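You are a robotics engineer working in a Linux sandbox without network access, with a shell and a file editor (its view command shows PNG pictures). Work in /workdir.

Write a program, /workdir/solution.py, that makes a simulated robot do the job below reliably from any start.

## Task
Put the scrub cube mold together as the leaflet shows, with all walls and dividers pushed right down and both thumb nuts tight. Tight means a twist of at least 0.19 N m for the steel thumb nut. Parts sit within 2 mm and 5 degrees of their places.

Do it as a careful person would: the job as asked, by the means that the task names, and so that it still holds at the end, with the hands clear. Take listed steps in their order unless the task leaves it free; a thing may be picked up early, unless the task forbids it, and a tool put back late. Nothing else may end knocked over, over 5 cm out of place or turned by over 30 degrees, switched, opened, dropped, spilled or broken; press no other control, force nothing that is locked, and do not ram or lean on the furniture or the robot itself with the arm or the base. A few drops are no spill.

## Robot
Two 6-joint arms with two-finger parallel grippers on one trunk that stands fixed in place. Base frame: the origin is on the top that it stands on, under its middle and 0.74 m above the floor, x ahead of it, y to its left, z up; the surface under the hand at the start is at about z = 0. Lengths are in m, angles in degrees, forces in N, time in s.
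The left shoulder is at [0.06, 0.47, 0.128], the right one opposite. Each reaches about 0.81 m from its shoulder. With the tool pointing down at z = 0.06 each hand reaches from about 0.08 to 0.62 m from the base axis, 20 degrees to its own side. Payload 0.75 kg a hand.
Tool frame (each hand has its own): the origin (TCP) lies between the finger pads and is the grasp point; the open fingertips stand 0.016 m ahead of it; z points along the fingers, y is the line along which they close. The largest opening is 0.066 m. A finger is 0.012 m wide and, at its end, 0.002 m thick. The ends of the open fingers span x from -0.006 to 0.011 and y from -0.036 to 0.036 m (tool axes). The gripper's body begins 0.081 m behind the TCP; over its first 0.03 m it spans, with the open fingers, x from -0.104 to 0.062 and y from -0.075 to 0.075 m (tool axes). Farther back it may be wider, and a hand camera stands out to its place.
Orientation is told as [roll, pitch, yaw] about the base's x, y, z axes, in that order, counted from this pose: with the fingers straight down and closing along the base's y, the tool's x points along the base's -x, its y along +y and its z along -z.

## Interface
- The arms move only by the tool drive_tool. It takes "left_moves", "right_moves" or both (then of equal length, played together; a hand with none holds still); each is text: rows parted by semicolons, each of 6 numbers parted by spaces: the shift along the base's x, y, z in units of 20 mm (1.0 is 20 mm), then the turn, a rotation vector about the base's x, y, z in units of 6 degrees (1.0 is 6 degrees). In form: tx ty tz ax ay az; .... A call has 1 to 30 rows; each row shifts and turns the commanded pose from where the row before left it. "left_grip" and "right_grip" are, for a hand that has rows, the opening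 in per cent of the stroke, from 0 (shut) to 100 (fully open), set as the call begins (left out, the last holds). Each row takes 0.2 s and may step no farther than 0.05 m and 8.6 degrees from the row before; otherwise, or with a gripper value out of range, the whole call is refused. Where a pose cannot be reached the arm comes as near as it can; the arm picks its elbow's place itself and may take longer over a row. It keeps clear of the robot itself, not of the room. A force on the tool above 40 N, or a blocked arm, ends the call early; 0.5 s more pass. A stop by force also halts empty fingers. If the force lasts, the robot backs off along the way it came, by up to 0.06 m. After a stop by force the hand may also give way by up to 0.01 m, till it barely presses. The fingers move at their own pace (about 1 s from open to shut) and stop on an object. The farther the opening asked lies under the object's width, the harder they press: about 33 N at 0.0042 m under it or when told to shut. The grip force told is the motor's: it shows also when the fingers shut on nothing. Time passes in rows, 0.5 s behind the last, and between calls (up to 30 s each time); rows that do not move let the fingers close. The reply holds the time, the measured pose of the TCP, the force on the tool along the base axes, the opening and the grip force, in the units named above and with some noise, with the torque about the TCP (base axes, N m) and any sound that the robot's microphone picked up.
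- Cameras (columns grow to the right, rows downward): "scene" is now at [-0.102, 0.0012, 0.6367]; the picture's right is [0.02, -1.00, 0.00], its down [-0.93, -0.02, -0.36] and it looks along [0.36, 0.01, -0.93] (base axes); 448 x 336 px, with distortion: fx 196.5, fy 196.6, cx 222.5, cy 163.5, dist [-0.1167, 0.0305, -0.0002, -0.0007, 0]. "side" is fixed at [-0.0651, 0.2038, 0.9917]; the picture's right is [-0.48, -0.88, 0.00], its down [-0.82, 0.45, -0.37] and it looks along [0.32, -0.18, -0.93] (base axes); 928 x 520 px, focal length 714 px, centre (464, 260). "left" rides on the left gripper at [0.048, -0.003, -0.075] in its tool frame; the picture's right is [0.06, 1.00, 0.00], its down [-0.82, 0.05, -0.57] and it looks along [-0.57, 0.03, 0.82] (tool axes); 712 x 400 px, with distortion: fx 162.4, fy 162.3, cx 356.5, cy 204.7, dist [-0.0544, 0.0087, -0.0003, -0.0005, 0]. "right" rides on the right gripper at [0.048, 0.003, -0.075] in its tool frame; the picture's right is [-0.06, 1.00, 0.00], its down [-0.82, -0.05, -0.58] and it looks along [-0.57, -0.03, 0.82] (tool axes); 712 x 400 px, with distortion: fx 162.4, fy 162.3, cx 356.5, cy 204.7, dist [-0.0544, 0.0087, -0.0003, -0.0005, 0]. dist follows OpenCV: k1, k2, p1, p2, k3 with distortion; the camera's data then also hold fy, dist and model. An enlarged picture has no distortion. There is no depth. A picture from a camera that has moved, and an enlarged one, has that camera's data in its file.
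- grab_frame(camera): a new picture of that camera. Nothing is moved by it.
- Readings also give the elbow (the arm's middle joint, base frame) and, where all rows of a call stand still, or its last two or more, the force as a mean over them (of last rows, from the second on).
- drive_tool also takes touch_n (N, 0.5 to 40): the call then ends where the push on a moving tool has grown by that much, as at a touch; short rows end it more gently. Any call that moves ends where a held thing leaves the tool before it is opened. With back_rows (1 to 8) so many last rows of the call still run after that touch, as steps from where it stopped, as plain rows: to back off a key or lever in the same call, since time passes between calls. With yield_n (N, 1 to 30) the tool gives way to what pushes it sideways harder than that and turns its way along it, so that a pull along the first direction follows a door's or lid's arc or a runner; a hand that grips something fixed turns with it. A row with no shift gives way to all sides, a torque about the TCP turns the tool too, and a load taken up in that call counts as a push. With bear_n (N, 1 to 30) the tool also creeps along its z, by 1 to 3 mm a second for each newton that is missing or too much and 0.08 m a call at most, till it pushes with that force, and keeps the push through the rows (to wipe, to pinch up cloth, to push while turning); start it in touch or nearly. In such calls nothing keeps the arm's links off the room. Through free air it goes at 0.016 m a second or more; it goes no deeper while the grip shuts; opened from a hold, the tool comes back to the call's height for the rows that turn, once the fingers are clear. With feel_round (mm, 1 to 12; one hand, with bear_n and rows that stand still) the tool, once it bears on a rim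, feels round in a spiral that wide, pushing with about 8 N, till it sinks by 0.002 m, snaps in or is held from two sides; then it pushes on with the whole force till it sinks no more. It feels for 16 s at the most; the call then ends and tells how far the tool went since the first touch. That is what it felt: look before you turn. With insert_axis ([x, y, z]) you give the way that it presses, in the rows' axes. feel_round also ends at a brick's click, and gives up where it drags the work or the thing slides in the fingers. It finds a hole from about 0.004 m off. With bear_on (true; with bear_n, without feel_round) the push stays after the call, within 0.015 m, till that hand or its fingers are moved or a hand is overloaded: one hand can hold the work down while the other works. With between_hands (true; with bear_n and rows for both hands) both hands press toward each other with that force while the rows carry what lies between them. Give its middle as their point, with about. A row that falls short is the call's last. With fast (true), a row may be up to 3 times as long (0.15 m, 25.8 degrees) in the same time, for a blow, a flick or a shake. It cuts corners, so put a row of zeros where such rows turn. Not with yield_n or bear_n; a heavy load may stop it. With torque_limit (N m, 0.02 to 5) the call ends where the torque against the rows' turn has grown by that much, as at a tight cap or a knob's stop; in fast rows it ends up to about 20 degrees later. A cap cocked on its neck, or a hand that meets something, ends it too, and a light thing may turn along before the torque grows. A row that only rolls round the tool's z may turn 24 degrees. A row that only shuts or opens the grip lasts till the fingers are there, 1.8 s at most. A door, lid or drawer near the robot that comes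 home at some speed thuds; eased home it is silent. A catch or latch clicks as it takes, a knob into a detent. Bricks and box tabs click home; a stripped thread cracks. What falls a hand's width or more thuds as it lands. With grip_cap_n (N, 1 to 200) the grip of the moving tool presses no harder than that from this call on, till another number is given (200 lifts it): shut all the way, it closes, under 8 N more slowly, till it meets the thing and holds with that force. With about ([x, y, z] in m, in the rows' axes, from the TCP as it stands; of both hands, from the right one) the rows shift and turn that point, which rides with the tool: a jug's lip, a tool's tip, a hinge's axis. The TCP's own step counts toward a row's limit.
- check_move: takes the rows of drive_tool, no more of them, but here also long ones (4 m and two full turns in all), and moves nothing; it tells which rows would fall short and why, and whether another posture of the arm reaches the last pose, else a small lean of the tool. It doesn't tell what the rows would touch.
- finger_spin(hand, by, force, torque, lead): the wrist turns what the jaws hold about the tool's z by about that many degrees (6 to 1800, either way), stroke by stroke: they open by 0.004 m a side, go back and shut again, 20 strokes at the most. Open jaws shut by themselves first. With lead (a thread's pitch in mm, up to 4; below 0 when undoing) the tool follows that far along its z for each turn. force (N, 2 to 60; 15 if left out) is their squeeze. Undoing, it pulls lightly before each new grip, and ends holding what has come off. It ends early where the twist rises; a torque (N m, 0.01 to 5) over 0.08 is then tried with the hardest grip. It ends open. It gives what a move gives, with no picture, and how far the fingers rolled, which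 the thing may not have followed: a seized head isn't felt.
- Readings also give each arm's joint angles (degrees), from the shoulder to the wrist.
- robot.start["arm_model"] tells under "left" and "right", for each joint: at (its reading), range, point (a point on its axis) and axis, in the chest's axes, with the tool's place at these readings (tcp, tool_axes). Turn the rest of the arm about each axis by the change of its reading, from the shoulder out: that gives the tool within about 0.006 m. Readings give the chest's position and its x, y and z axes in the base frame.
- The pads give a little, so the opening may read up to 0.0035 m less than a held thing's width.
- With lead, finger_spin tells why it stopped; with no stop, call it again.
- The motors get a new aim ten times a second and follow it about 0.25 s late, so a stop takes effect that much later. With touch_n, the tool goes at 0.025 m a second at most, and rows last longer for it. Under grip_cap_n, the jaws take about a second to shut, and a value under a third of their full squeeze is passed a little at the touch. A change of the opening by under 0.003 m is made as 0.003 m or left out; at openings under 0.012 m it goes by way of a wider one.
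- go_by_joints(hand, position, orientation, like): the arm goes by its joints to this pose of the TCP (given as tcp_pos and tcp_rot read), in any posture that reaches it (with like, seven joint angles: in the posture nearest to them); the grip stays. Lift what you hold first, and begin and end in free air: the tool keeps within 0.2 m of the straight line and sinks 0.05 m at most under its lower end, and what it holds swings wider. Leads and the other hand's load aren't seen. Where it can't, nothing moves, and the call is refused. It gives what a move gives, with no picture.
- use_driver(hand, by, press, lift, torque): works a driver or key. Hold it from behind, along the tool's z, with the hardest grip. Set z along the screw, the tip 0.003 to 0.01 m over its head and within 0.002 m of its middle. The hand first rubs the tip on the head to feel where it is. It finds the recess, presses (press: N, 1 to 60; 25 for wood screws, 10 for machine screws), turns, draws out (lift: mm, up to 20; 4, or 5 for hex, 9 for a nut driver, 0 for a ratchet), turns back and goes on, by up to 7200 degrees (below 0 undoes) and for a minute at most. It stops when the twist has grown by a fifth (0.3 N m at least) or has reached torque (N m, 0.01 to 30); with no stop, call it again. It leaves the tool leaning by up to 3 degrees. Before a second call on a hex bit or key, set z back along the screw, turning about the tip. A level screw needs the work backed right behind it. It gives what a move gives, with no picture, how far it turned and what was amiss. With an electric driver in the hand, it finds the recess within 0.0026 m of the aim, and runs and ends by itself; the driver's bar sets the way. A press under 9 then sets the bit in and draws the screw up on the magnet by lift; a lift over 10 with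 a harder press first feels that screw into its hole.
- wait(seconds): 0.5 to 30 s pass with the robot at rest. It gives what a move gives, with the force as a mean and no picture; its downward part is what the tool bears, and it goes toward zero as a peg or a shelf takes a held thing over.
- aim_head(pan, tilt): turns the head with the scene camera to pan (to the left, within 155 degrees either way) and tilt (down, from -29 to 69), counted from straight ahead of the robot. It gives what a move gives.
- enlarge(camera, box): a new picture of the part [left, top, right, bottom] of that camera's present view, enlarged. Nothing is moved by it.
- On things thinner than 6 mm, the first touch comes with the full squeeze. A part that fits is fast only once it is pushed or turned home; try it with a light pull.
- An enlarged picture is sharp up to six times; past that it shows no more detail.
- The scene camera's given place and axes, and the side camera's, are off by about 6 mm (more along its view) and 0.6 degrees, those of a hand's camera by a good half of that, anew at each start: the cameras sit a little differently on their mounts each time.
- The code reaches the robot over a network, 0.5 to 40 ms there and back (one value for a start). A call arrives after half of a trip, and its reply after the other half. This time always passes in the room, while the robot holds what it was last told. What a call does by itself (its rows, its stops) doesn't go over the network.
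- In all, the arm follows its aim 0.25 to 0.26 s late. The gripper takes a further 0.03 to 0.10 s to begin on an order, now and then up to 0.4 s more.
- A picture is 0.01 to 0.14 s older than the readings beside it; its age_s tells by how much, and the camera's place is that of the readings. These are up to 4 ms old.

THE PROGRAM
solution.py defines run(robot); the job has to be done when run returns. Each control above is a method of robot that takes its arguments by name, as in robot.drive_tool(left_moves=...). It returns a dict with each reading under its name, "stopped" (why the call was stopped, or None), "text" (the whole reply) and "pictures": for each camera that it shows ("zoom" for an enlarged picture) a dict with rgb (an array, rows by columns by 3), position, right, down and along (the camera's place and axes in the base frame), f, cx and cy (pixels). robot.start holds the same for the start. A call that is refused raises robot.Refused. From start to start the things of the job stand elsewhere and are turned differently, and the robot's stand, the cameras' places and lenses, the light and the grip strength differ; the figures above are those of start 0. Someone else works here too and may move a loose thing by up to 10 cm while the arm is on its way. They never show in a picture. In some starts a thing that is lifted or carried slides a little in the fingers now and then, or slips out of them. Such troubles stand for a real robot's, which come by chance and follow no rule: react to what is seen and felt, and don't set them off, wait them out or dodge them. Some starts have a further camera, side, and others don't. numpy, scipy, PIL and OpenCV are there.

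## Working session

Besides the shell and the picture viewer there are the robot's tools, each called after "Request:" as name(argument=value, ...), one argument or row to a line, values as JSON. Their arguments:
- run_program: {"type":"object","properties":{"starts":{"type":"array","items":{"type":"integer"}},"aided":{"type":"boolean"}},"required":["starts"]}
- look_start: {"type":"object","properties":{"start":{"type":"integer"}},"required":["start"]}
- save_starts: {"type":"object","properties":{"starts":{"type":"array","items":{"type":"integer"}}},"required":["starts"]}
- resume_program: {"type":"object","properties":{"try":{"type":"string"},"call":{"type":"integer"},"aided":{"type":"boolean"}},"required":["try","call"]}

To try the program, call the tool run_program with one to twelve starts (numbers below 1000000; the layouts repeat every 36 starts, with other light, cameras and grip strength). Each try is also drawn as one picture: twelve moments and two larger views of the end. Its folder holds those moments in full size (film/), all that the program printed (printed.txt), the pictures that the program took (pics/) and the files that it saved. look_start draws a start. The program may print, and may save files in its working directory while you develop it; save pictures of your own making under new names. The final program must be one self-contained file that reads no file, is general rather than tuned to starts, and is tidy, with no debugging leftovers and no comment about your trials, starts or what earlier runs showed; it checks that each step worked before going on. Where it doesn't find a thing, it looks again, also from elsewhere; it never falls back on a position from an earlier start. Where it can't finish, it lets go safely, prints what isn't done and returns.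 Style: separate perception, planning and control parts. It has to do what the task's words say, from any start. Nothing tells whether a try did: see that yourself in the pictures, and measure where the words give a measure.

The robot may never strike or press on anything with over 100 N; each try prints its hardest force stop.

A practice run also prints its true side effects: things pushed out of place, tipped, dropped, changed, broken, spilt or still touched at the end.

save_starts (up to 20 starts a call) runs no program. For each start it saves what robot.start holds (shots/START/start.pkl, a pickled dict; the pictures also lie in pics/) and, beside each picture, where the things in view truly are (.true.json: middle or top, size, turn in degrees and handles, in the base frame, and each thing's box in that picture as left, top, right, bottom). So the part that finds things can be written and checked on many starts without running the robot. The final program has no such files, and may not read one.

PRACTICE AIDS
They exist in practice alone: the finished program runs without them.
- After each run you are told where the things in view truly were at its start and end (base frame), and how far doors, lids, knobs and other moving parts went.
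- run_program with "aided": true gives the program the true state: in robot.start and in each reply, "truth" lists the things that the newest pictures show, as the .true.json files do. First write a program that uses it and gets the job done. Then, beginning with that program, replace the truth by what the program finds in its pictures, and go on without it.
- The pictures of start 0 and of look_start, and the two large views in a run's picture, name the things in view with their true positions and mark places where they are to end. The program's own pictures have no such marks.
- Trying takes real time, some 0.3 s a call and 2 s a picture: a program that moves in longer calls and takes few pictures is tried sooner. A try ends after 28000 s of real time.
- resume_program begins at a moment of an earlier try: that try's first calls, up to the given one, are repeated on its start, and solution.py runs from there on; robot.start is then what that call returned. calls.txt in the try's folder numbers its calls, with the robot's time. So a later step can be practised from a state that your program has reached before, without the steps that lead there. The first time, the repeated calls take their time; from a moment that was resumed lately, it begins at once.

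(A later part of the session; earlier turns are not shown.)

View /tmp/m0.png

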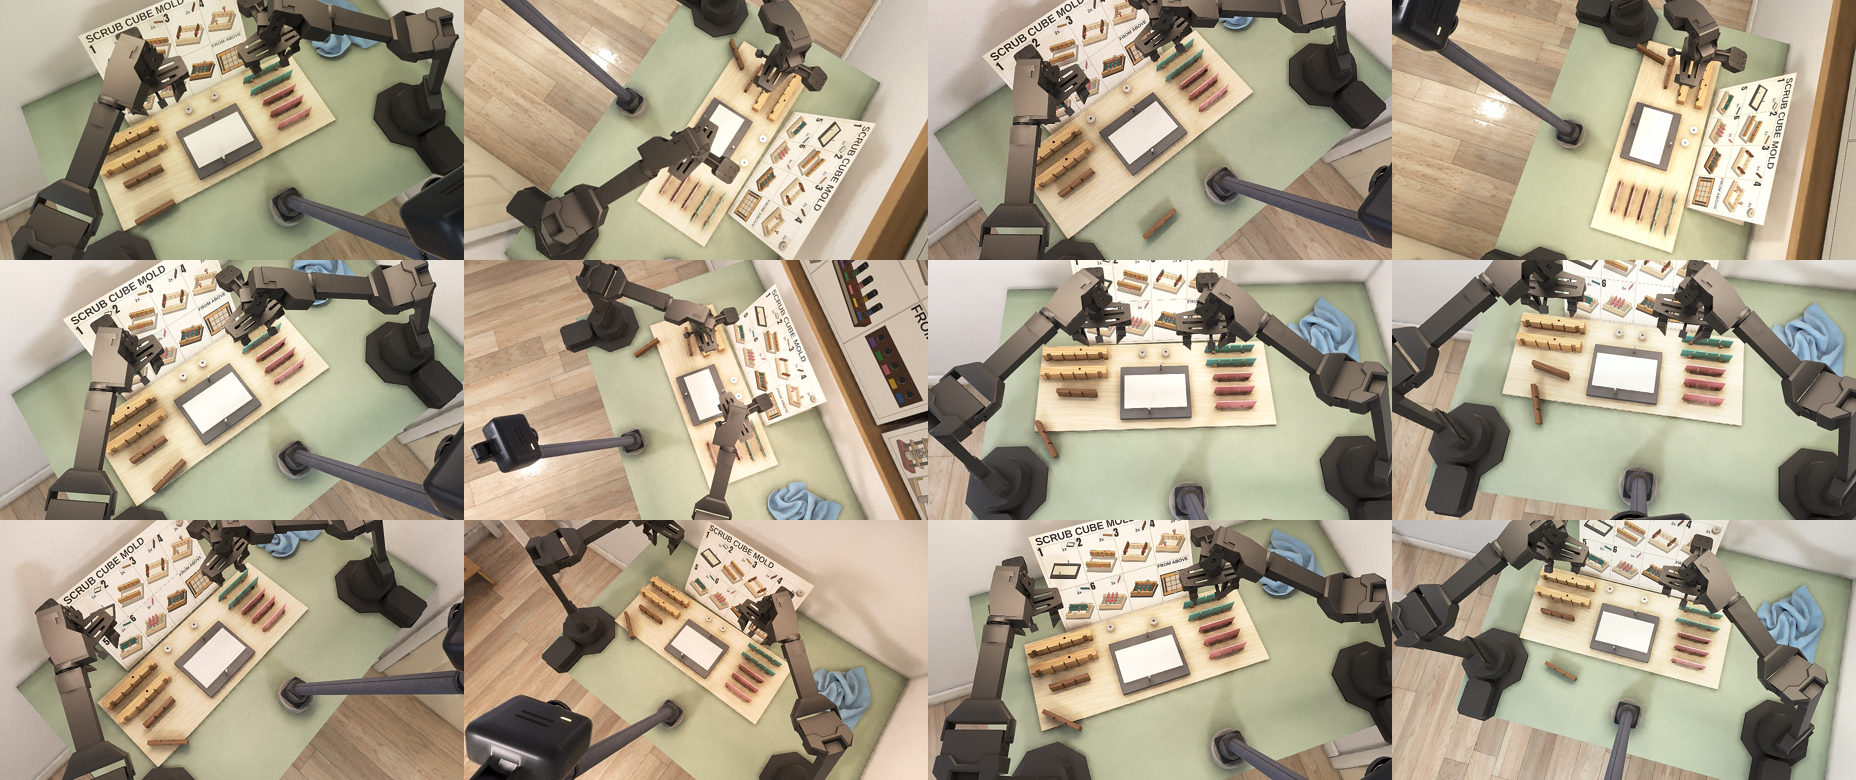

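```bash
cd /workdir && python3 -c "
import json,pickle,glob
import numpy as np
for s in range(36):
    T={}
    for f in glob.glob(f'shots/{s}/pics/*.true.json'):
        for t in json.load(open(f))['things']:
            T[(t['name'],tuple(t['centre']))]=t
    b=[t for t in T.values() if t['name']=='mold base'][0]
    o=f'{s:2d} B{b[\"centre\"][:2]} '
    for k in sorted(T):
        t=T[k]; d=np.round((np.array(t['centre'])-b['centre'])[:2]*1000).astype(int).tolist()
        n=t['name']
        if n=='short mold wall': o+=f' SW{t[\"centre\"]},{t[\"yaw\"]:.0f},{t[\"tilt\"]}'
        if n=='steel thumb nut': o+=f' N{d}z{t[\"centre\"][2]}'+(f'tilt{t[\"tilt\"]}' if t['tilt'] else '')
        if n=='long mold wall' and (d not in ([63,232],[125,232]) or t['yaw']!=-90): o+=f' LW{d},{t[\"yaw\"]}'
        if 'divider' in n and (d not in ([84,-225],[129,-225],[-49,-225],[-4,-225],[39,-225]) or t['yaw']!=-90): o+=f' D{d},{t[\"yaw\"]}'
        if n=='mold leaflet': o+=f' L{d}'
    print(o.replace(', ',','))
"

```

```text
 0 B[0.257,0.075]  L[263,0] SW[0.153,0.318,0.027],92,0 SW[0.257,0.307,0.027],-90,0 N[127,35]z0.017 N[131,-54]z0.017
 1 B[0.307,0.075]  L[271,1] SW[0.21,0.347,0.027],-35,0 SW[0.307,0.307,0.027],-90,0 N[127,-35]z0.017 N[138,68]z0.017
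 2 B[0.257,0.075]  L[263,0] SW[0.029,0.197,0.018],-87,0 SW[0.257,0.307,0.027],-90,0 N[128,93]z0.017 N[138,-46]z0.017
 3 B[0.257,0.075]  L[269,17] SW[0.175,0.355,0.027],165,0 SW[0.257,0.307,0.027],-90,0 N[114,9]z0.017 N[131,59]z0.017
 4 B[0.257,0.075]  L[263,0] SW[0.165,0.299,0.027],101,0 SW[0.257,0.307,0.027],-90,0 N[127,-35]z0.017 N[127,35]z0.017
 5 B[0.307,0.075]  L[274,17] SW[0.163,0.326,0.023],-166,6 SW[0.324,0.292,0.027],-99,0 N[120,-52]z0.017 N[126,13]z0.017
 6 B[0.307,0.075]  L[268,4] SW[0.176,0.373,0.024],29,7 SW[0.307,0.297,0.027],-94,0 N[127,-35]z0.017 N[127,35]z0.017
 7 B[0.307,0.075]  L[263,0] SW[0.18,0.305,0.024],18,7 SW[0.285,0.286,0.027],77,0 N[127,-35]z0.017 N[127,35]z0.017
 8 B[0.257,0.075]  L[270,3] SW[0.176,0.348,0.027],45,0 SW[0.257,0.307,0.027],-90,0 N[127,-35]z0.017 N[129,79]z0.017
 9 B[0.257,0.075]  L[269,-12] SW[0.169,0.344,0.027],-126,0 SW[0.257,0.307,0.027],-90,0 N[127,-35]z0.017 N[127,35]z0.017
10 B[0.307,0.125]  L[263,0] SW[0.209,0.401,0.027],-132,0 SW[0.307,0.357,0.027],-90,0 N[112,-51]z0.017 N[133,79]z0.017
11 B[0.257,0.075]  L[266,1] SW[0.079,0.243,0.018],-104,0 SW[0.257,0.307,0.027],-90,0 N[127,-35]z0.017 N[133,88]z0.017
12 B[0.257,0.075]  L[263,0] SW[0.191,0.352,0.027],123,0 SW[0.257,0.307,0.027],-90,0 N[124,-43]z0.017 N[127,10]z0.017
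13 B[0.257,0.075]  L[266,4] SW[0.168,0.349,0.027],-126,0 SW[0.257,0.307,0.027],-90,0 N[121,46]z0.017 N[127,-35]z0.017
14 B[0.257,0.075]  L[271,-26] SW[0.164,0.302,0.027],-134,0 SW[0.257,0.307,0.027],-90,0 N[132,-22]z0.017 N[140,43]z0.017
15 B[0.307,0.125]  L[273,-4] SW[0.085,0.291,0.018],-93,0 SW[0.307,0.357,0.027],-90,0 N[127,-35]z0.017 N[133,98]z0.017
16 B[0.257,0.075]  L[263,0] SW[0.01,0.27,0.018],-118,0 SW[0.257,0.307,0.027],-90,0 N[127,-35]z0.017 N[127,35]z0.017
17 B[0.307,0.125]  L[267,-21] SW[0.242,0.427,0.027],149,0 SW[0.292,0.321,0.027],-106,0 N[124,12]z0.017 N[129,-51]z0.017
18 B[0.257,0.075]  L[270,3] SW[0.116,0.265,0.023],-37,6 SW[0.25,0.257,0.027],-105,0 N[113,-30]z0.017 N[127,35]z0.017
19 B[0.257,0.075]  L[263,0] SW[0.113,0.311,0.023],-19,6 SW[0.244,0.284,0.027],118,0 N[127,-35]z0.017 N[130,95]z0.017
20 B[0.257,0.075]  L[263,0] SW[0.085,0.264,0.018],84,0 SW[0.245,0.297,0.027],70,0 N[127,-35]z0.017 N[127,35]z0.017
21 B[0.257,0.075]  L[272,1] SW[0.068,0.162,0.018],-118,0 SW[0.255,0.263,0.027],73,0 N[127,-35]z0.017 N[127,35]z0.017
22 B[0.257,0.075]  L[270,-15] SW[0.12,0.326,0.023],146,7 SW[0.28,0.27,0.027],99,0 N[127,-35]z0.017 N[127,23]z0.017
23 B[0.257,0.075]  L[263,0] SW[0.12,0.328,0.011],-122,96 SW[0.278,0.283,0.027],-81,0 N[127,-35]z0.017 N[137,80]z0.017
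24 B[0.307,0.125]  L[270,-3] SW[0.22,0.419,0.027],41,0 SW[0.307,0.357,0.027],-90,0 N[127,-35]z0.017 N[127,35]z0.017
25 B[0.257,0.075]  L[273,-24] SW[0.185,0.289,0.027],-74,0 SW[0.246,0.265,0.027],-92,0 N[127,-35]z0.017 N[127,35]z0.017
26 B[0.307,0.125]  L[263,0] SW[0.221,0.442,0.027],-119,0 SW[0.307,0.357,0.027],-90,0 N[122,26]z0.017 N[127,-35]z0.017
27 B[0.307,0.125]  L[263,0] SW[0.198,0.343,0.027],27,10 SW[0.307,0.357,0.027],-90,0 N[135,31]z0.017 N[136,100]z0.017
28 B[0.307,0.125]  L[268,11] SW[0.227,0.43,0.027],-64,0 SW[0.307,0.357,0.027],-90,0 N[127,-35]z0.017 N[134,86]z0.017
29 B[0.307,0.075]  L[275,-7] SW[0.214,0.329,0.027],-87,0 SW[0.297,0.285,0.027],-110,0 N[127,-35]z0.017 N[127,35]z0.017
30 B[0.307,0.125]  L[271,-13] SW[0.214,0.436,0.027],48,0 SW[0.307,0.357,0.027],-90,0 N[127,-35]z0.017 N[127,35]z0.017
31 B[0.307,0.125]  L[272,-1] SW[0.211,0.436,0.027],38,0 SW[0.307,0.357,0.027],-90,0 N[127,-35]z0.017 N[127,35]z0.017
32 B[0.307,0.125]  L[263,0] SW[0.106,0.282,0.018],78,0 SW[0.307,0.357,0.027],-90,0 N[127,-35]z0.017 N[136,59]z0.017
33 B[0.307,0.075]  L[263,0] SW[0.183,0.377,0.006],90,90 SW[0.307,0.307,0.027],-90,0 N[118,-32]z0.017 N[127,35]z0.017
34 B[0.257,0.075]  L[267,0] SW[0.119,0.283,0.006],-73,90 SW[0.257,0.307,0.027],-90,0 N[127,35]z0.017 N[134,-10]z0.017
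35 B[0.257,0.075]  L[265,-23] SW[0.14,0.325,0.026],179,8 SW[0.257,0.254,0.027],88,0 N[127,-35]z0.017 N[127,35]z0.017
```

```bash
cd /workdir && cat > solution.py <<'EOF'
import numpy as np, pickle
def run(robot):
    r = robot.drive_tool(left_moves=";".join(["0 1.3 0 0 0 0"]*12), right_moves=";".join(["0 -1.5 0 0 0 0"]*12))
    print(r['text'])
    print(list(r.keys()), list(r['pictures'].keys()))
    r = robot.aim_head(pan=8, tilt=50)
    print(r['text'])
    r = robot.grab_frame(camera='scene')
    print(r['text'])
    r = robot.enlarge(camera='scene', box=[150,70,300,180])
    print(r['text'])
    print({k:(v if k!='rgb' else v.shape) for k,v in r['pictures']['zoom'].items()})
    r = robot.enlarge(camera='side', box=[150,0,510,260])
    r = robot.enlarge(camera='side', box=[190,220,350,390])
    r = robot.enlarge(camera='side', box=[340,170,540,370])
    r = robot.enlarge(camera='side', box=[480,110,640,270])
    print({k:(v if k!='rgb' else v.shape) for k,v in r['pictures']['zoom'].items()})
    print(r.get('truth'))
EOF
```

```text
(no output)
```

Request:
run_program(
  starts=[0],
  aided=true,
)

```text
start 0: the program ran to its end; ended at 4 s after 8 calls; force stops 0; side effects: none; picture: runs/003_start0/film.png
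truly, at the start (base frame, m): long mold wall middle [0.382, 0.307, 0.029], turned -90.0 degrees; short mold wall middle [0.257, 0.307, 0.027], turned -90.0 degrees; long divider middle [0.341, -0.15, 0.031], turned -90.0 degrees; long mold wall middle [0.32, 0.307, 0.029], turned -90.0 degrees; short mold wall middle [0.153, 0.318, 0.027], turned 92.0 degrees; long divider middle [0.386, -0.15, 0.031], turned -90.0 degrees; short divider middle [0.208, -0.15, 0.031], turned -90.0 degrees; short divider middle [0.253, -0.15, 0.031], turned -90.0 degrees; short divider middle [0.296, -0.15, 0.031], turned -90.0 degrees; steel thumb nut middle [0.388, 0.021, 0.017], turned -74.0 degrees; steel thumb nut middle [0.384, 0.11, 0.017], turned 0.0 degrees; mold base middle [0.257, 0.075, 0.043], turned -90.0 degrees; mold parts board middle [0.287, 0.075, 0.011], turned -90.0 degrees; mold leaflet middle [0.52, 0.075, 0.133], turned -90.0 degrees
truly, at the end (base frame, m): long mold wall middle [0.382, 0.307, 0.029], turned -90.0 degrees; short mold wall middle [0.257, 0.307, 0.027], turned -90.0 degrees; long divider middle [0.341, -0.15, 0.031], turned -90.0 degrees; long mold wall middle [0.32, 0.307, 0.029], turned -90.0 degrees; short mold wall middle [0.153, 0.318, 0.027], turned 92.0 degrees; long divider middle [0.386, -0.15, 0.031], turned -90.0 degrees; short divider middle [0.208, -0.15, 0.031], turned -90.0 degrees; short divider middle [0.253, -0.15, 0.031], turned -90.0 degrees; short divider middle [0.296, -0.15, 0.031], turned -90.0 degrees; steel thumb nut middle [0.388, 0.021, 0.017], turned -74.0 degrees; steel thumb nut middle [0.384, 0.11, 0.017], turned 0.0 degrees
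, 3.1]
right_ft_torque: [0.09, -0.28, 0.01]
right_width: 0.0659
right_grasp_force: 0.1
right_joint angles: [8.1, -24.5, 0.0, 105.1, 0.3, 100.0, 7.9]
right_elbow: [-0.0089, -0.4799, 0.426]
chest position: [0.0001, 0.0001, 0.1279]
chest axes: [[1.0, 0.0, 0.0], [0.0, 1.0, 0.0], [0.0, 0.0, 1.0]]
head pan, tilt: [8.0, 49.9]
taken
2.86 times; it has an f, cx and cy of its own
{'position': array([-0.08  ,  0.0114,  0.6597]), 'right': array([ 0.14  , -0.9901,  0.    ]), 'down': array([-0.7578, -0.1072, -0.6436]), 'along': array([ 0.6373,  0.0901, -0.7653]), 'f': 561.9, 'cx': 215.8, 'cy': 281.9, 'age_s': 0.027, 'rgb': (333, 448, 3)}
{'position': array([-0.0651,  0.2038,  0.9917]), 'right': array([-0.4798, -0.8774,  0.    ]), 'down': array([-0.8162,  0.4463, -0.3668]), 'along': array([ 0.3219, -0.176 , -0.9303]), 'f': 2321.6, 'cx': 152.0, 'cy': 487.5, 'age_s': 0.038, 'rgb': (520, 928, 3)}
[{'name': 'long mold wall', 'centre': [0.382, 0.307, 0.029], 'size': [0.188, 0.024, 0.04], 'yaw': -90.0, 'tilt': 0, 'foot_top_z': [0.009, 0.049]}, {'name': 'short mold wall', 'centre': [0.257, 0.307, 0.027], 'size': [0.111, 0.012, 0.036], 'yaw': -90.0, 'tilt': 0, 'foot_top_z': [0.009, 0.045]}, {'name': 'long divider', 'centre': [0.341, -0.15, 0.031], 'size': [0.144, 0.003, 0.044], 'yaw': -90.0, 'tilt': 2, 'foot_top_z': [0.009, 0.053]}, {'name': 'long mold wall', 'centre': [0.32, 0.307, 0.029], 'size': [0.188, 0.024, 0.04], 'yaw': -90.0, 'tilt': 0, 'foot_top_z': [0.009, 0.049]}, {'name': 'short mold wall', 'centre': [0.153, 0.318, 0.027], 'size': [0.111, 0.012, 0.036], 'yaw': 92.0, 'tilt': 0, 'foot_top_z': [0.009, 0.045]}, {'name': 'long divider', 'centre': [0.386, -0.15, 0.031], 'size': [0.144, 0.003, 0.044], 'yaw': -90.0, 'tilt': 2, 'foot_top_z': [0.009, 0.053]}, {'name': 'short divider', 'centre':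 [0.208, -0.15, 0.031], 'size': [0.111, 0.003, 0.044], 'yaw': -90.0, 'tilt': 3, 'foot_top_z': [0.009, 0.053]}, {'name': 'short divider', 'centre': [0.253, -0.15, 0.031], 'size': [0.111, 0.003, 0.044], 'yaw': -90.0, 'tilt': 3, 'foot_top_z': [0.009, 0.053]}, {'name': 'short divider', 'centre': [0.296, -0.15, 0.031], 'size': [0.111, 0.003, 0.044], 'yaw': -90.0, 'tilt': 3, 'foot_top_z': [0.009, 0.053]}, {'name': 'steel thumb nut', 'centre': [0.388, 0.021, 0.017], 'size': [0.026, 0.026, 0.016], 'yaw': -74.0, 'tilt': 0, 'foot_top_z': [0.009, 0.025]}, {'name': 'steel thumb nut', 'centre': [0.384, 0.11, 0.017], 'size': [0.026, 0.026, 0.016], 'yaw': 0.0, 'tilt': 0, 'foot_top_z': [0.009, 0.025]}]
```

```bash
cd /workdir && ls -R runs/003_start0; cat runs/003_start0/calls.txt; head -30 runs/003_start0/printed.txt
```

```text
runs/003_start0:
calls.txt
film
film.png
pics
printed.txt
solution.py

runs/003_start0/film:
00_0s.png
01_0s.png
02_0s.png
03_4s.png
04_4s.png
05_4s.png
06_4s.png
07_4s.png
08_4s.png
09_4s.png
10_4s.png
11_4s.png

runs/003_start0/pics:
000_left.json
000_left.png
000_right.json
000_right.png
000_scene.json
000_scene.png
000_side.json
000_side.png
003_scene.json
003_scene.png
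004_zoom.json
004_zoom.png
005_zoom.json
005_zoom.png
006_zoom.json
006_zoom.png
007_zoom.json
007_zoom.png
008_zoom.json
008_zoom.png
1 3.0 s drive_tool
2 4.2 s aim_head
3 4.2 s grab_frame
4 4.2 s enlarge
5 4.2 s enlarge
6 4.2 s enlarge
7 4.3 s enlarge
8 4.3 s enlarge
time: 3.0
left_tcp_pos: [0.3041, 0.4954, 0.2937]
left_tcp_rot: [-0.3, 0.9, -0.1]
left_ft_force: [1.6, -0.2, -1.6]
left_ft_torque: [-0.04, -0.3, 0.01]
left_width: 0.0659
left_grasp_force: 0.1
left_joint angles: [-6.1, -19.6, 0.0, 97.5, 0.2, 103.0, -6.2]
left_elbow: [0.0159, 0.4651, 0.4309]
right_tcp_pos: [0.2816, -0.4364, 0.2751]
right_tcp_rot: [0.2, 0.5, 0.2]
right_ft_force: [6.5, 0.3, 3.3]
right_ft_torque: [0.13, -0.25, -0.02]
right_width: 0.0659
right_grasp_force: 0.1
right_joint angles: [8.3, -24.4, 0.0, 105.0, 0.3, 100.0, 8.2]
right_elbow: [-0.0089, -0.4799, 0.426]
left joints allow a turn about the tool's z of: [160.0, -180.0]
right joints allow a turn about the tool's z of: [160.0, -180.0]
chest position: [0.0001, 0.0001, 0.1279]
chest axes: [[1.0, 0.0, 0.0], [0.0, 1.0, 0.0], [0.0, 0.0, 1.0]]
head pan, tilt: [1.2, 68.8]
['stopped', 'text', 'time', 'left_tcp_pos', 'left_tcp_rot', 'left_ft_force', 'left_ft_torque', 'left_width', 'left_grasp_force', 'left_joint angles', 'left_elbow', 'right_tcp_pos', 'right_tcp_rot', 'right_ft_force', 'right_ft_torque', 'right_width', 'right_grasp_force', 'right_joint angles', 'right_elbow', "left joints allow a turn about the tool's z of", "right joints allow a turn about the tool's z of", 'chest position', 'chest axes', 'head pan, tilt', 'truth', 'pictures'] []
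time: 4.2
left_tcp_pos: [0.304, 0.4955, 0.2938]
left_tcp_rot: [-0.3, 0.9, -0.1]
left_ft_force: [0.6, -0.7, -0.5]
left_ft_torque: [0.0, -0.25, 0.01]
left_width: 0.0659
left_grasp_force: 0.1
```

View /workdir/runs/003_start0/film.png

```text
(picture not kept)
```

View /workdir/runs/003_start0/pics/004_zoom.png

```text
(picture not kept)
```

View /workdir/runs/003_start0/pics/005_zoom.png

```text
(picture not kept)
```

View /workdir/runs/003_start0/pics/006_zoom.png

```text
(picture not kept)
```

View /workdir/runs/003_start0/pics/007_zoom.png

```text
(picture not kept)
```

View /workdir/runs/003_start0/pics/008_zoom.png

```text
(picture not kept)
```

```bash
mkdir -p /workdir/dev && cd /workdir/dev && cat > base0.py <<'EOF'
import numpy as np, pickle, time, cv2
from scipy.spatial.transform import Rotation as Rot
R0 = np.diag([-1., 1., -1.])
def tool_rot(yaw=0., pitch=0., roll=0.):
    return Rot.from_euler('xyz', [roll, pitch, yaw], degrees=True).as_matrix() @ R0
class Rig:
    def __init__(s, robot):
        s.robot = robot; s.r = robot.start; s.log = []
        s.cmd = {h: s.pose(h) for h in ('left', 'right')}
    def pose(s, h):
        r = s.r[h + '_tcp_rot']
        return np.array(s.r[h + '_tcp_pos']), tool_rot(r[2], r[1], r[0])
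    def call(s, name, **k):
        r = getattr(s.robot, name)(**k)
        if 'left_tcp_pos' in r: s.r = r
        s.log.append((name, k, r, {h:(v[0].copy(),v[1].copy()) for h,v in s.cmd.items()}))
        return r
    def move(s, h, p, R=None, speed=0.03, still=0, **k):
        p0, Rc = s.cmd[h]
        R = Rc if R is None else R
        d = np.array(p) - p0; w = np.degrees(Rot.from_matrix(R @ Rc.T).as_rotvec())
        n = int(max(1, np.ceil(np.linalg.norm(d) / speed), np.ceil(np.linalg.norm(w) / 8)))
        row = ' '.join('%.5f' % v for v in np.r_[d / n / 0.02, w / n / 6])
        s.cmd[h] = (np.array(p, float), R)
        rows=[row] * n + ['0 0 0 0 0 0'] * still
        while rows:
            r=s.call('drive_tool', **{h + '_moves': ';'.join(rows[:30])}, **k); rows=rows[30:]
            if r['stopped']: print('STOP', r['stopped']); break
        return r
    def show(s, h, tag=''):
        p, R = s.pose(h); pc, Rc = s.cmd[h]
        print(tag, h, 't%.1f' % s.r['time'], 'cmd', np.round(pc * 1000, 1), 'err', np.round((p - pc) * 1000, 1), np.round(np.degrees(Rot.from_matrix(R @ Rc.T).as_rotvec()), 1), 'F', s.r[h + '_ft_force'], 'w', s.r[h+'_width'])
    def zoom(s, cam, cx, cy, z):
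        W, H = {'scene': (448, 336), 'side': (928, 520)}.get(cam, (712, 400))
        w, h = W / z / 2, H / z / 2
        cx = min(max(cx, w), W - w); cy = min(max(cy, h), H - h)
        return s.call('enlarge', camera=cam, box=[cx - w, cy - h, cx + w, cy + h])
    def save(s):
        pickle.dump(s.log, open('log.pkl', 'wb'))
EOF
cat > e1.py <<'EOF'
def run(robot):
    g = Rig(robot)
    t0=time.time()
    g.move('right', [0.32, -0.16, 0.085], tool_rot(90)); g.show('right')
    g.move('left', [0.29, 0.30, 0.085], tool_rot(-90)); g.show('left')
    print('real', time.time()-t0); t0=time.time()
    for h in ('left','right'):
        r=g.call('grab_frame', camera=h); print(r.keys())
        r=g.zoom(h, 356, 100, 2); print(r['text'], r.keys())
        g.zoom(h, 356, 50, 4)
    print('real', time.time()-t0); t0=time.time()
    g.move('left', [0.257, 0.075, 0.13], tool_rot(-90)); g.show('left')
    g.call('grab_frame', camera='left'); g.zoom('left', 356, 100, 2)
    t0=time.time()
    for ax in range(3):
        for sgn in [1]*8+[-1]*8:
            p=g.cmd['left'][0].copy(); p[ax]+=0.001*sgn
            g.move('left', p); g.show('left'); print('     ', g.r['left_joint angles'], g.r['left_tcp_pos'])
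    print('real', time.time()-t0); t0=time.time()
    g.move('right', [0.18, -0.15, 0.085], tool_rot(0)); g.show('right')
    g.move('right', [0.16, -0.15, 0.045], tool_rot(0,-35)); g.show('right')
    g.call('grab_frame', camera='right'); g.zoom('right', 356, 130, 2);
    g.save()
EOF
cat base0.py e1.py > ../solution.py
```

```text
(no output)
```

Request:
run_program(
  starts=[0],
  aided=true,
)

```text
start 0: the program ran to its end; ended at 47 s after 63 calls; force stops 0; side effects: none; picture: runs/004_start0/film.png
truly, at the start (base frame, m): long mold wall middle [0.382, 0.307, 0.029], turned -90.0 degrees; short mold wall middle [0.257, 0.307, 0.027], turned -90.0 degrees; long divider middle [0.341, -0.15, 0.031], turned -90.0 degrees; long mold wall middle [0.32, 0.307, 0.029], turned -90.0 degrees; short mold wall middle [0.153, 0.318, 0.027], turned 92.0 degrees; long divider middle [0.386, -0.15, 0.031], turned -90.0 degrees; short divider middle [0.208, -0.15, 0.031], turned -90.0 degrees; short divider middle [0.253, -0.15, 0.031], turned -90.0 degrees; short divider middle [0.296, -0.15, 0.031], turned -90.0 degrees; steel thumb nut middle [0.388, 0.021, 0.017], turned -74.0 degrees; steel thumb nut middle [0.384, 0.11, 0.017], turned 0.0 degrees; mold base middle [0.257, 0.075, 0.043], turned -90.0 degrees; mold parts board middle [0.287, 0.075, 0.011], turned -90.0 degrees; mold leaflet middle [0.52, 0.075, 0.133], turned -90.0 degrees
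truly, at the end (base frame, m): long mold wall middle [0.382, 0.307, 0.029], turned -90.0 degrees; short mold wall middle [0.257, 0.307, 0.027], turned -90.0 degrees; long divider middle [0.341, -0.15, 0.031], turned -90.0 degrees; long mold wall middle [0.32, 0.307, 0.029], turned -90.0 degrees; short mold wall middle [0.153, 0.318, 0.027], turned 92.0 degrees; long divider middle [0.386, -0.15, 0.031], turned -90.0 degrees; short divider middle [0.208, -0.15, 0.031], turned -90.0 degrees; short divider middle [0.253, -0.15, 0.031], turned -90.0 degrees; short divider middle [0.296, -0.15, 0.031], turned -90.0 degrees; steel thumb nut middle [0.388, 0.021, 0.017], turned -74.0 degrees; steel thumb nut middle [0.384, 0.11, 0.017], turned 0.0 degrees; mold base middle [0.257, 0.075, 0.043], turned -90.0 degrees; mold parts board middle [0.287, 0.075, 0.011], turned -90.0 degrees; mold leaflet middle [0.52, 0.075, 0.133], turned -90.0 degrees
, 0.0, 84.8, 1.1, 78.4, -27.4] [0.2563, 0.0789, 0.1314]
 left t34.0 cmd [257.  75. 134.] err [-0.6  3.5 -1.4] [0.2 1.3 0. ] F [-3.8, 8.9, -4.3] w 0.0659
      [62.9, 17.7, 0.0, 84.6, 1.1, 78.6, -27.4] [0.2564, 0.0785, 0.1326]
 left t34.7 cmd [257.  75. 135.] err [-0.6  3.5 -1.8] [0.3 1.4 0. ] F [-4.4, 8.6, -4.0] w 0.0659
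      [62.9, 17.7, 0.0, 84.4, 1.1, 78.8, -27.4] [0.2564, 0.0785, 0.1332]
 left t35.4 cmd [257.  75. 136.] err [-0.7  3.7 -1.9] [0.4 1.4 0. ] F [-4.0, 8.4, -4.3] w 0.0659
      [62.9, 17.7, 0.0, 84.3, 1.1, 79.1, -27.4] [0.2563, 0.0787, 0.1341]
 left t36.1 cmd [257.  75. 137.] err [-0.7  3.7 -2.6] [0.4 1.4 0. ] F [-3.8, 8.5, -4.3] w 0.0659
      [62.9, 17.7, 0.0, 84.2, 1.1, 79.2, -27.3] [0.2563, 0.0787, 0.1344]
 left t36.9 cmd [257.  75. 138.] err [-0.8  3.7 -3.4] [0.5 1.4 0. ] F [-3.8, 7.3, -4.1] w 0.0659
      [62.9, 17.7, 0.0, 84.2, 1.1, 79.2, -27.3] [0.2562, 0.0787, 0.1346]
 left t37.6 cmd [257.  75. 137.] err [-0.9  3.5 -2.2] [0.4 1.4 0. ] F [-1.9, 4.6, -2.1] w 0.0659
      [62.9, 17.7, 0.0, 84.2, 1.1, 79.2, -27.3] [0.2561, 0.0785, 0.1348]
 left t38.3 cmd [257.  75. 136.] err [-0.7  3.1 -1.1] [0.3 1.4 0. ] F [-0.7, 2.9, -0.3] w 0.0659
      [62.9, 17.7, 0.0, 84.1, 1.1, 79.1, -27.3] [0.2563, 0.0781, 0.1349]
 left t39.0 cmd [257.  75. 135.] err [-0.4  2.8 -0.4] [0.2 1.3 0. ] F [-0.7, 4.0, 0.6] w 0.0659
      [62.9, 17.7, 0.0, 84.1, 1.1, 79.0, -27.3] [0.2566, 0.0778, 0.1346]
 left t39.7 cmd [257.  75. 134.] err [-0.4  2.2  0.4] [-0.   1.2 -0. ] F [1.2, -0.4, 2.5] w 0.0659
      [62.9, 17.7, 0.0, 84.1, 1.1, 78.8, -27.3] [0.2566, 0.0772, 0.1344]
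 left t40.4 cmd [257.  75. 133.] err [-0.1  2.   0.7] [-0.   1.2 -0. ] F [2.1, -5.3, 4.5] w 0.0659
      [62.9, 17.7, 0.0, 84.3, 1.1, 78.5, -27.3] [0.2569, 0.077, 0.1337]
 left t41.1 cmd [257.  75. 132.] err [-0.1  2.   1.5] [-0.   1.2 -0. ] F [1.7, -3.8, 3.2] w 0.0659
      [62.9, 17.7, 0.0, 84.3, 1.1, 78.5, -27.3] [0.2569, 0.077, 0.1335]
 left t41.9 cmd [257.  75. 131.] err [-0.2  2.1  2. ] [-0.1  1.2 -0. ] F [2.7, -5.0, 3.8] w 0.0659
      [62.9, 17.7, 0.0, 84.5, 1.1, 78.4, -27.3] [0.2568, 0.0771, 0.133]
 left t42.6 cmd [257.  75. 130.] err [-0.2  2.   1.8] [-0.1  1.1 -0. ] F [1.8, -4.7, 3.5] w 0.0659
      [62.9, 17.7, 0.0, 84.7, 1.1, 78.1, -27.3] [0.2568, 0.077, 0.1318]
real 20.322266340255737
 right t45.5 cmd [ 180. -150.   85.] err [-0.5 -3.2 -0.6] [-0.2 -0.1  0.3] F [4.0, 9.2, -0.6] w 0.0659
 right t47.0 cmd [ 160. -150.   45.] err [-1.9 -0.2  7.6] [ 1.1 -0.   0.6] F [0.4, 0.8, 2.6] w 0.0659
```

```bash
cd /workdir; d=$(ls -d runs/* | tail -1); echo $d; ls $d $d/pics | grep -v json | tr '\n' ' '; cat $d/printed.txt | cut -c1-170
```

```text
runs/004_start0
runs/004_start0: calls.txt film film.png log.pkl pics printed.txt solution.py  runs/004_start0/pics: 000_left.png 000_right.png 000_scene.png 000_side.png 004_left.png 005_zoom.png 006_zoom.png 007_right.png 008_zoom.png 009_zoom.png 011_left.png 012_zoom.png 071_right.png 072_zoom.png  right t3.0 cmd [ 320. -160.   85.] err [-1.1 -1.7  5.8] [0.  1.5 0. ] F [1.1, 2.4, 3.1] w 0.0659
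 left t5.9 cmd [290. 300.  85.] err [-0.2  0.6  5.7] [-0.2  1.2 -0.1] F [3.5, -2.4, 2.8] w 0.0659
real 3.377955436706543
dict_keys(['stopped', 'text', 'taken', 'truth', 'pictures'])
1.82 times; it has an f, cx and cy of its own dict_keys(['stopped', 'text', '1.82 times; it has an f, cx and cy of its own', 'truth', 'pictures'])
dict_keys(['stopped', 'text', 'taken', 'truth', 'pictures'])
1.82 times; it has an f, cx and cy of its own dict_keys(['stopped', 'text', '1.82 times; it has an f, cx and cy of its own', 'truth', 'pictures'])
real 2.968841075897217
 left t8.1 cmd [257.  75. 130.] err [-1.2  3.  -2.7] [ 0.1  1.3 -0.2] F [-5.4, 9.3, -2.7] w 0.0659
 left t8.8 cmd [258.  75. 130.] err [-2.2  2.5 -2.2] [ 0.1  1.3 -0.1] F [-4.6, 9.6, -2.0] w 0.0659
      [63.0, 17.9, 0.0, 85.1, 1.1, 77.7, -27.4] [0.2558, 0.0775, 0.1278]
 left t9.6 cmd [259.  75. 130.] err [-3.1  2.4 -2. ] [ 0.1  1.3 -0.1] F [-5.8, 10.6, -3.3] w 0.0659
      [63.0, 18.0, 0.0, 85.0, 1.1, 77.8, -27.4] [0.2559, 0.0774, 0.128]
 left t10.3 cmd [260.  75. 130.] err [-2.6  2.9 -1.9] [ 0.1  1.3 -0.1] F [-5.7, 9.3, -3.4] w 0.0659
      [62.8, 18.0, 0.0, 85.0, 1.1, 77.8, -27.5] [0.2574, 0.0779, 0.1281]
 left t11.1 cmd [261.  75. 130.] err [-3.6  3.3 -1.7] [ 0.3  1.3 -0.1] F [-5.4, 9.3, -4.0] w 0.0659
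      [62.8, 18.0, 0.0, 84.9, 1.1, 78.0, -27.6] [0.2574, 0.0783, 0.1283]
 left t11.8 cmd [262.  75. 130.] err [-3.3  3.3 -1.6] [ 0.3  1.3 -0.1] F [-5.8, 9.5, -2.4] w 0.0659
      [62.6, 18.1, 0.0, 84.7, 1.1, 78.1, -27.7] [0.2587, 0.0783, 0.1284]
 left t12.5 cmd [263.  75. 130.] err [-3.4  3.1 -1.4] [ 0.2  1.3 -0.1] F [-5.6, 11.2, -2.8] w 0.0659
      [62.5, 18.1, 0.0, 84.7, 1.1, 78.1, -27.8] [0.2596, 0.0781, 0.1286]
 left t13.2 cmd [264.  75. 130.] err [-3.5  3.1 -1.2] [ 0.2  1.3 -0.1] F [-6.3, 9.3, -2.7] w 0.0659
      [62.4, 18.2, 0.0, 84.5, 1.1, 78.1, -27.9] [0.2605, 0.0781, 0.1288]
 left t13.9 cmd [265.  75. 130.] err [-3.4  2.6 -1.1] [ 0.2  1.3 -0.1] F [-5.6, 10.7, -2.9] w 0.0659
      [62.3, 18.4, 0.0, 84.2, 1.1, 78.2, -28.0] [0.2616, 0.0776, 0.1289]
 left t14.7 cmd [264.  75. 130.] err [-2.1  2.5 -1.2] [ 0.2  1.3 -0.1] F [-2.5, 3.2, -0.8] w 0.0659
      [62.3, 18.4, 0.0, 84.2, 1.1, 78.2, -28.0] [0.2619, 0.0775, 0.1288]
 left t15.4 cmd [263.  75. 130.] err [-1.1  2.5 -1.1] [ 0.2  1.3 -0.1] F [-3.3, 6.8, -1.2] w 0.0659
      [62.3, 18.4, 0.0, 84.2, 1.1, 78.2, -28.0] [0.2619, 0.0775, 0.1289]
 left t16.1 cmd [262.  75. 130.] err [-0.2  2.5 -1.2] [0.2 1.3 0. ] F [2.4, -3.2, 1.9] w 0.0659
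      [62.3, 18.4, 0.0, 84.2, 1.1, 78.2, -27.9] [0.2618, 0.0775, 0.1288]
 left t16.8 cmd [261.  75. 130.] err [ 0.7  2.5 -1.3] [0.2 1.3 0. ] F [2.3, -3.0, 2.3] w 0.0659
      [62.3, 18.4, 0.0, 84.2, 1.1, 78.2, -27.9] [0.2617, 0.0775, 0.1287]
 left t17.5 cmd [260.  75. 130.] err [ 0.5  2.2 -1.2] [0.2 1.3 0. ] F [3.5, -6.3, 2.8] w 0.0659
      [62.5, 18.4, 0.0, 84.2, 1.1, 78.2, -27.8] [0.2605, 0.0772, 0.1288]
 left t18.2 cmd [259.  75. 130.] err [ 0.6  1.7 -1.5] [0.2 1.3 0. ] F [4.8, -5.8, 2.4] w 0.0659
      [62.6, 18.4, 0.0, 84.2, 1.1, 78.2, -27.7] [0.2596, 0.0767, 0.1285]
 left t19.0 cmd [258.  75. 130.] err [ 0.3  2.4 -2.9] [0.4 1.4 0. ] F [4.8, -8.7, 2.3] w 0.0659
      [62.7, 18.4, 0.0, 84.5, 1.1, 78.2, -27.6] [0.2583, 0.0774, 0.1271]
 left t19.7 cmd [257.  75. 130.] err [ 0.3  1.8 -3.2] [0.4 1.4 0. ] F [4.3, -8.8, 2.7] w 0.0659
      [62.9, 18.4, 0.0, 84.6, 1.1, 78.0, -27.4] [0.2573, 0.0768, 0.1268]
 left t20.4 cmd [257.  76. 130.] err [-0.1  0.8 -3.7] [0.4 1.4 0. ] F [4.3, -8.2, 0.5] w 0.0659
      [62.9, 18.4, 0.0, 84.7, 1.1, 78.0, -27.4] [0.2569, 0.0768, 0.1263]
 left t21.1 cmd [257.  77. 130.] err [-0.8  1.2 -5.1] [0.7 1.5 0. ] F [5.6, -11.3, 1.4] w 0.0659
      [62.9, 18.4, 0.0, 85.0, 1.1, 78.0, -27.4] [0.2562, 0.0782, 0.1249]
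 left t21.8 cmd [257.  78. 130.] err [-1.2  1.1 -6.7] [0.9 1.6 0. ] F [5.1, -12.4, 0.9] w 0.0659
      [62.9, 18.4, 0.0, 85.3, 1.1, 77.9, -27.4] [0.2558, 0.0791, 0.1233]
 left t22.5 cmd [257.  79. 130.] err [-1.8  1.4 -7.2] [0.9 1.6 0. ] F [5.9, -13.0, 0.7] w 0.0659
      [62.9, 18.2, 0.0, 85.7, 1.1, 77.7, -27.4] [0.2552, 0.0804, 0.1228]
 left t23.3 cmd [257.  80. 130.] err [-2.4  0.9 -7.1] [0.9 1.7 0. ] F [6.6, -12.9, 0.5] w 0.0659
      [62.9, 18.0, 0.0, 85.9, 1.1, 77.7, -27.4] [0.2546, 0.0809, 0.1229]
 left t24.0 cmd [257.  81. 130.] err [-2.4  0.  -7.1] [0.9 1.7 0. ] F [7.4, -12.5, 1.2] w 0.0659
      [62.9, 18.0, 0.0, 85.9, 1.1, 77.7, -27.4] [0.2546, 0.081, 0.1229]
 left t24.7 cmd [257.  82. 130.] err [-2.  -0.6 -6.8] [ 0.9  1.6 -0.1] F [5.0, -10.4, -1.3] w 0.0659
      [62.9, 17.9, 0.0, 86.0, 1.1, 77.7, -27.5] [0.255, 0.0814, 0.1232]
 left t25.4 cmd [257.  83. 130.] err [-2.  -0.3 -6.2] [ 0.9  1.6 -0.1] F [6.0, -12.9, 0.7] w 0.0659
      [62.8, 17.7, 0.0, 86.2, 1.1, 77.6, -27.6] [0.255, 0.0827, 0.1238]
 left t26.1 cmd [257.  82. 130.] err [-1.9  0.6 -6.2] [ 0.8  1.6 -0.1] F [6.7, -11.7, 1.1] w 0.0659
      [62.8, 17.7, 0.0, 86.3, 1.1, 77.5, -27.6] [0.2551, 0.0826, 0.1238]
 left t26.8 cmd [257.  81. 130.] err [-1.9  1.6 -6.1] [ 0.8  1.6 -0.1] F [2.0, -5.7, -0.5] w 0.0659
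      [62.8, 17.7, 0.0, 86.3, 1.1, 77.5, -27.6] [0.2551, 0.0826, 0.1239]
 left t27.6 cmd [257.  80. 130.] err [-1.9  2.6 -6. ] [ 0.8  1.6 -0.1] F [0.0, -0.7, -3.0] w 0.0659
      [62.8, 17.7, 0.0, 86.3, 1.1, 77.5, -27.6] [0.2551, 0.0826, 0.124]
 left t28.3 cmd [257.  79. 130.] err [-1.9  3.5 -5.9] [ 0.8  1.6 -0.1] F [1.0, -0.5, -2.3] w 0.0659
      [62.8, 17.6, 0.0, 86.3, 1.1, 77.5, -27.6] [0.2551, 0.0825, 0.1241]
 left t29.0 cmd [257.  78. 130.] err [-1.8  4.5 -5.8] [ 0.7  1.6 -0.1] F [0.5, 0.0, -2.7] w 0.0659
      [62.8, 17.6, 0.0, 86.2, 1.1, 77.5, -27.6] [0.2552, 0.0825, 0.1242]
 left t29.7 cmd [257.  77. 130.] err [-1.4  4.7 -4.4] [0.6 1.5 0. ] F [-3.6, 6.4, -4.5] w 0.0659
      [62.8, 17.6, 0.0, 86.0, 1.1, 77.6, -27.5] [0.2556, 0.0817, 0.1256]
 left t30.4 cmd [257.  76. 130.] err [-1.3  5.6 -4.3] [0.6 1.5 0. ] F [-3.0, 6.1, -3.0] w 0.0659
      [62.8, 17.6, 0.0, 86.0, 1.1, 77.6, -27.5] [0.2557, 0.0816, 0.1257]
 left t31.1 cmd [257.  75. 130.] err [-0.7  5.2 -2.5] [0.3 1.4 0. ] F [-3.4, 10.0, -4.3] w 0.0659
      [62.8, 17.6, 0.0, 85.6, 1.1, 77.7, -27.5] [0.2563, 0.0802, 0.1275]
 left t31.8 cmd [257.  75. 131.] err [-0.9  5.4 -3. ] [0.5 1.4 0. ] F [-3.4, 8.4, -4.2] w 0.0659
      [62.8, 17.6, 0.0, 85.5, 1.1, 78.0, -27.5] [0.2561, 0.0804, 0.128]
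 left t32.6 cmd [257.  75. 132.] err [-0.6  4.4 -1.8] [0.3 1.4 0. ] F [-4.0, 8.3, -3.1] w 0.0659
      [62.8, 17.6, 0.0, 85.1, 1.1, 78.2, -27.5] [0.2564, 0.0794, 0.1302]
 left t33.3 cmd [257.  75. 133.] err [-0.7  3.9 -1.6] [0.2 1.3 0. ] F [-4.9, 9.5, -2.7] w 0.0659
      [62.9, 17.7, 0.0, 84.8, 1.1, 78.4, -27.4] [0.2563, 0.0789, 0.1314]
 left t34.0 cmd [257.  75. 134.] err [-0.6  3.5 -1.4] [0.2 1.3 0. ] F [-3.8, 8.9, -4.3] w 0.0659
      [62.9, 17.7, 0.0, 84.6, 1.1, 78.6, -27.4] [0.2564, 0.0785, 0.1326]
 left t34.7 cmd [257.  75. 135.] err [-0.6  3.5 -1.8] [0.3 1.4 0. ] F [-4.4, 8.6, -4.0] w 0.0659
      [62.9, 17.7, 0.0, 84.4, 1.1, 78.8, -27.4] [0.2564, 0.0785, 0.1332]
 left t35.4 cmd [257.  75. 136.] err [-0.7  3.7 -1.9] [0.4 1.4 0. ] F [-4.0, 8.4, -4.3] w 0.0659
      [62.9, 17.7, 0.0, 84.3, 1.1, 79.1, -27.4] [0.2563, 0.0787, 0.1341]
 left t36.1 cmd [257.  75. 137.] err [-0.7  3.7 -2.6] [0.4 1.4 0. ] F [-3.8, 8.5, -4.3] w 0.0659
      [62.9, 17.7, 0.0, 84.2, 1.1, 79.2, -27.3] [0.2563, 0.0787, 0.1344]
 left t36.9 cmd [257.  75. 138.] err [-0.8  3.7 -3.4] [0.5 1.4 0. ] F [-3.8, 7.3, -4.1] w 0.0659
      [62.9, 17.7, 0.0, 84.2, 1.1, 79.2, -27.3] [0.2562, 0.0787, 0.1346]
 left t37.6 cmd [257.  75. 137.] err [-0.9  3.5 -2.2] [0.4 1.4 0. ] F [-1.9, 4.6, -2.1] w 0.0659
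      [62.9, 17.7, 0.0, 84.2, 1.1, 79.2, -27.3] [0.2561, 0.0785, 0.1348]
 left t38.3 cmd [257.  75. 136.] err [-0.7  3.1 -1.1] [0.3 1.4 0. ] F [-0.7, 2.9, -0.3] w 0.0659
      [62.9, 17.7, 0.0, 84.1, 1.1, 79.1, -27.3] [0.2563, 0.0781, 0.1349]
 left t39.0 cmd [257.  75. 135.] err [-0.4  2.8 -0.4] [0.2 1.3 0. ] F [-0.7, 4.0, 0.6] w 0.0659
      [62.9, 17.7, 0.0, 84.1, 1.1, 79.0, -27.3] [0.2566, 0.0778, 0.1346]
 left t39.7 cmd [257.  75. 134.] err [-0.4  2.2  0.4] [-0.   1.2 -0. ] F [1.2, -0.4, 2.5] w 0.0659
      [62.9, 17.7, 0.0, 84.1, 1.1, 78.8, -27.3] [0.2566, 0.0772, 0.1344]
 left t40.4 cmd [257.  75. 133.] err [-0.1  2.   0.7] [-0.   1.2 -0. ] F [2.1, -5.3, 4.5] w 0.0659
      [62.9, 17.7, 0.0, 84.3, 1.1, 78.5, -27.3] [0.2569, 0.077, 0.1337]
 left t41.1 cmd [257.  75. 132.] err [-0.1  2.   1.5] [-0.   1.2 -0. ] F [1.7, -3.8, 3.2] w 0.0659
      [62.9, 17.7, 0.0, 84.3, 1.1, 78.5, -27.3] [0.2569, 0.077, 0.1335]
 left t41.9 cmd [257.  75. 131.] err [-0.2  2.1  2. ] [-0.1  1.2 -0. ] F [2.7, -5.0, 3.8] w 0.0659
      [62.9, 17.7, 0.0, 84.5, 1.1, 78.4, -27.3] [0.2568, 0.0771, 0.133]
 left t42.6 cmd [257.  75. 130.] err [-0.2  2.   1.8] [-0.1  1.1 -0. ] F [1.8, -4.7, 3.5] w 0.0659
      [62.9, 17.7, 0.0, 84.7, 1.1, 78.1, -27.3] [0.2568, 0.077, 0.1318]
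real 20.322266340255737
 right t45.5 cmd [ 180. -150.   85.] err [-0.5 -3.2 -0.6] [-0.2 -0.1  0.3] F [4.0, 9.2, -0.6] w 0.0659
 right t47.0 cmd [ 160. -150.   45.] err [-1.9 -0.2  7.6] [ 1.1 -0.   0.6] F [0.4, 0.8, 2.6] w 0.0659
```

```bash
cd /workdir; cat > dev/mont.py <<'EOF'
import sys
from PIL import Image
out=sys.argv[1]; cols=int(sys.argv[2]); fs=sys.argv[3:]
ims=[Image.open(f).convert('RGB') for f in fs]
w=max(i.width for i in ims); h=max(i.height for i in ims)
W=Image.new('RGB',(w*cols,h*((len(ims)+cols-1)//cols)))
for k,i in enumerate(ims): W.paste(i,(w*(k%cols),h*(k//cols)))
W.save(out)
EOF
p=runs/004_start0/pics; python3 dev/mont.py /tmp/a.png 2 $p/004_left.png $p/005_zoom.png $p/007_right.png $p/008_zoom.png $p/011_left.png $p/012_zoom.png $p/071_right.png $p/072_zoom.png; cat $p/005_zoom.json $p/006_zoom.json $p/004_left.json
```

```text
{"position": [0.2889, 0.349, 0.1651], "right": [0.9981, 0.0579, -0.0222], "down": [0.06, -0.8141, 0.5776], "along": [0.0154, -0.5778, -0.816], "f": 295.0, "cx": 355.9, "cy": 406.2, "age_s": 0.015}{"position": [0.2889, 0.349, 0.165], "right": [0.9981, 0.0577, -0.0222], "down": [0.0598, -0.814, 0.5778], "along": [0.0153, -0.578, -0.8159], "f": 562.1, "cx": 356.9, "cy": 768.0, "age_s": 0.035}{"position": [0.2889, 0.3489, 0.1651], "right": [0.9981, 0.058, -0.0222], "down": [0.0601, -0.8141, 0.5775], "along": [0.0155, -0.5777, -0.8161], "f": 162.4, "cx": 356.5, "cy": 204.7, "fy": 162.3, "dist": [-0.0544, 0.0087, -0.0003, -0.0005, 0], "model": "radial", "age_s": 0.039}
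```

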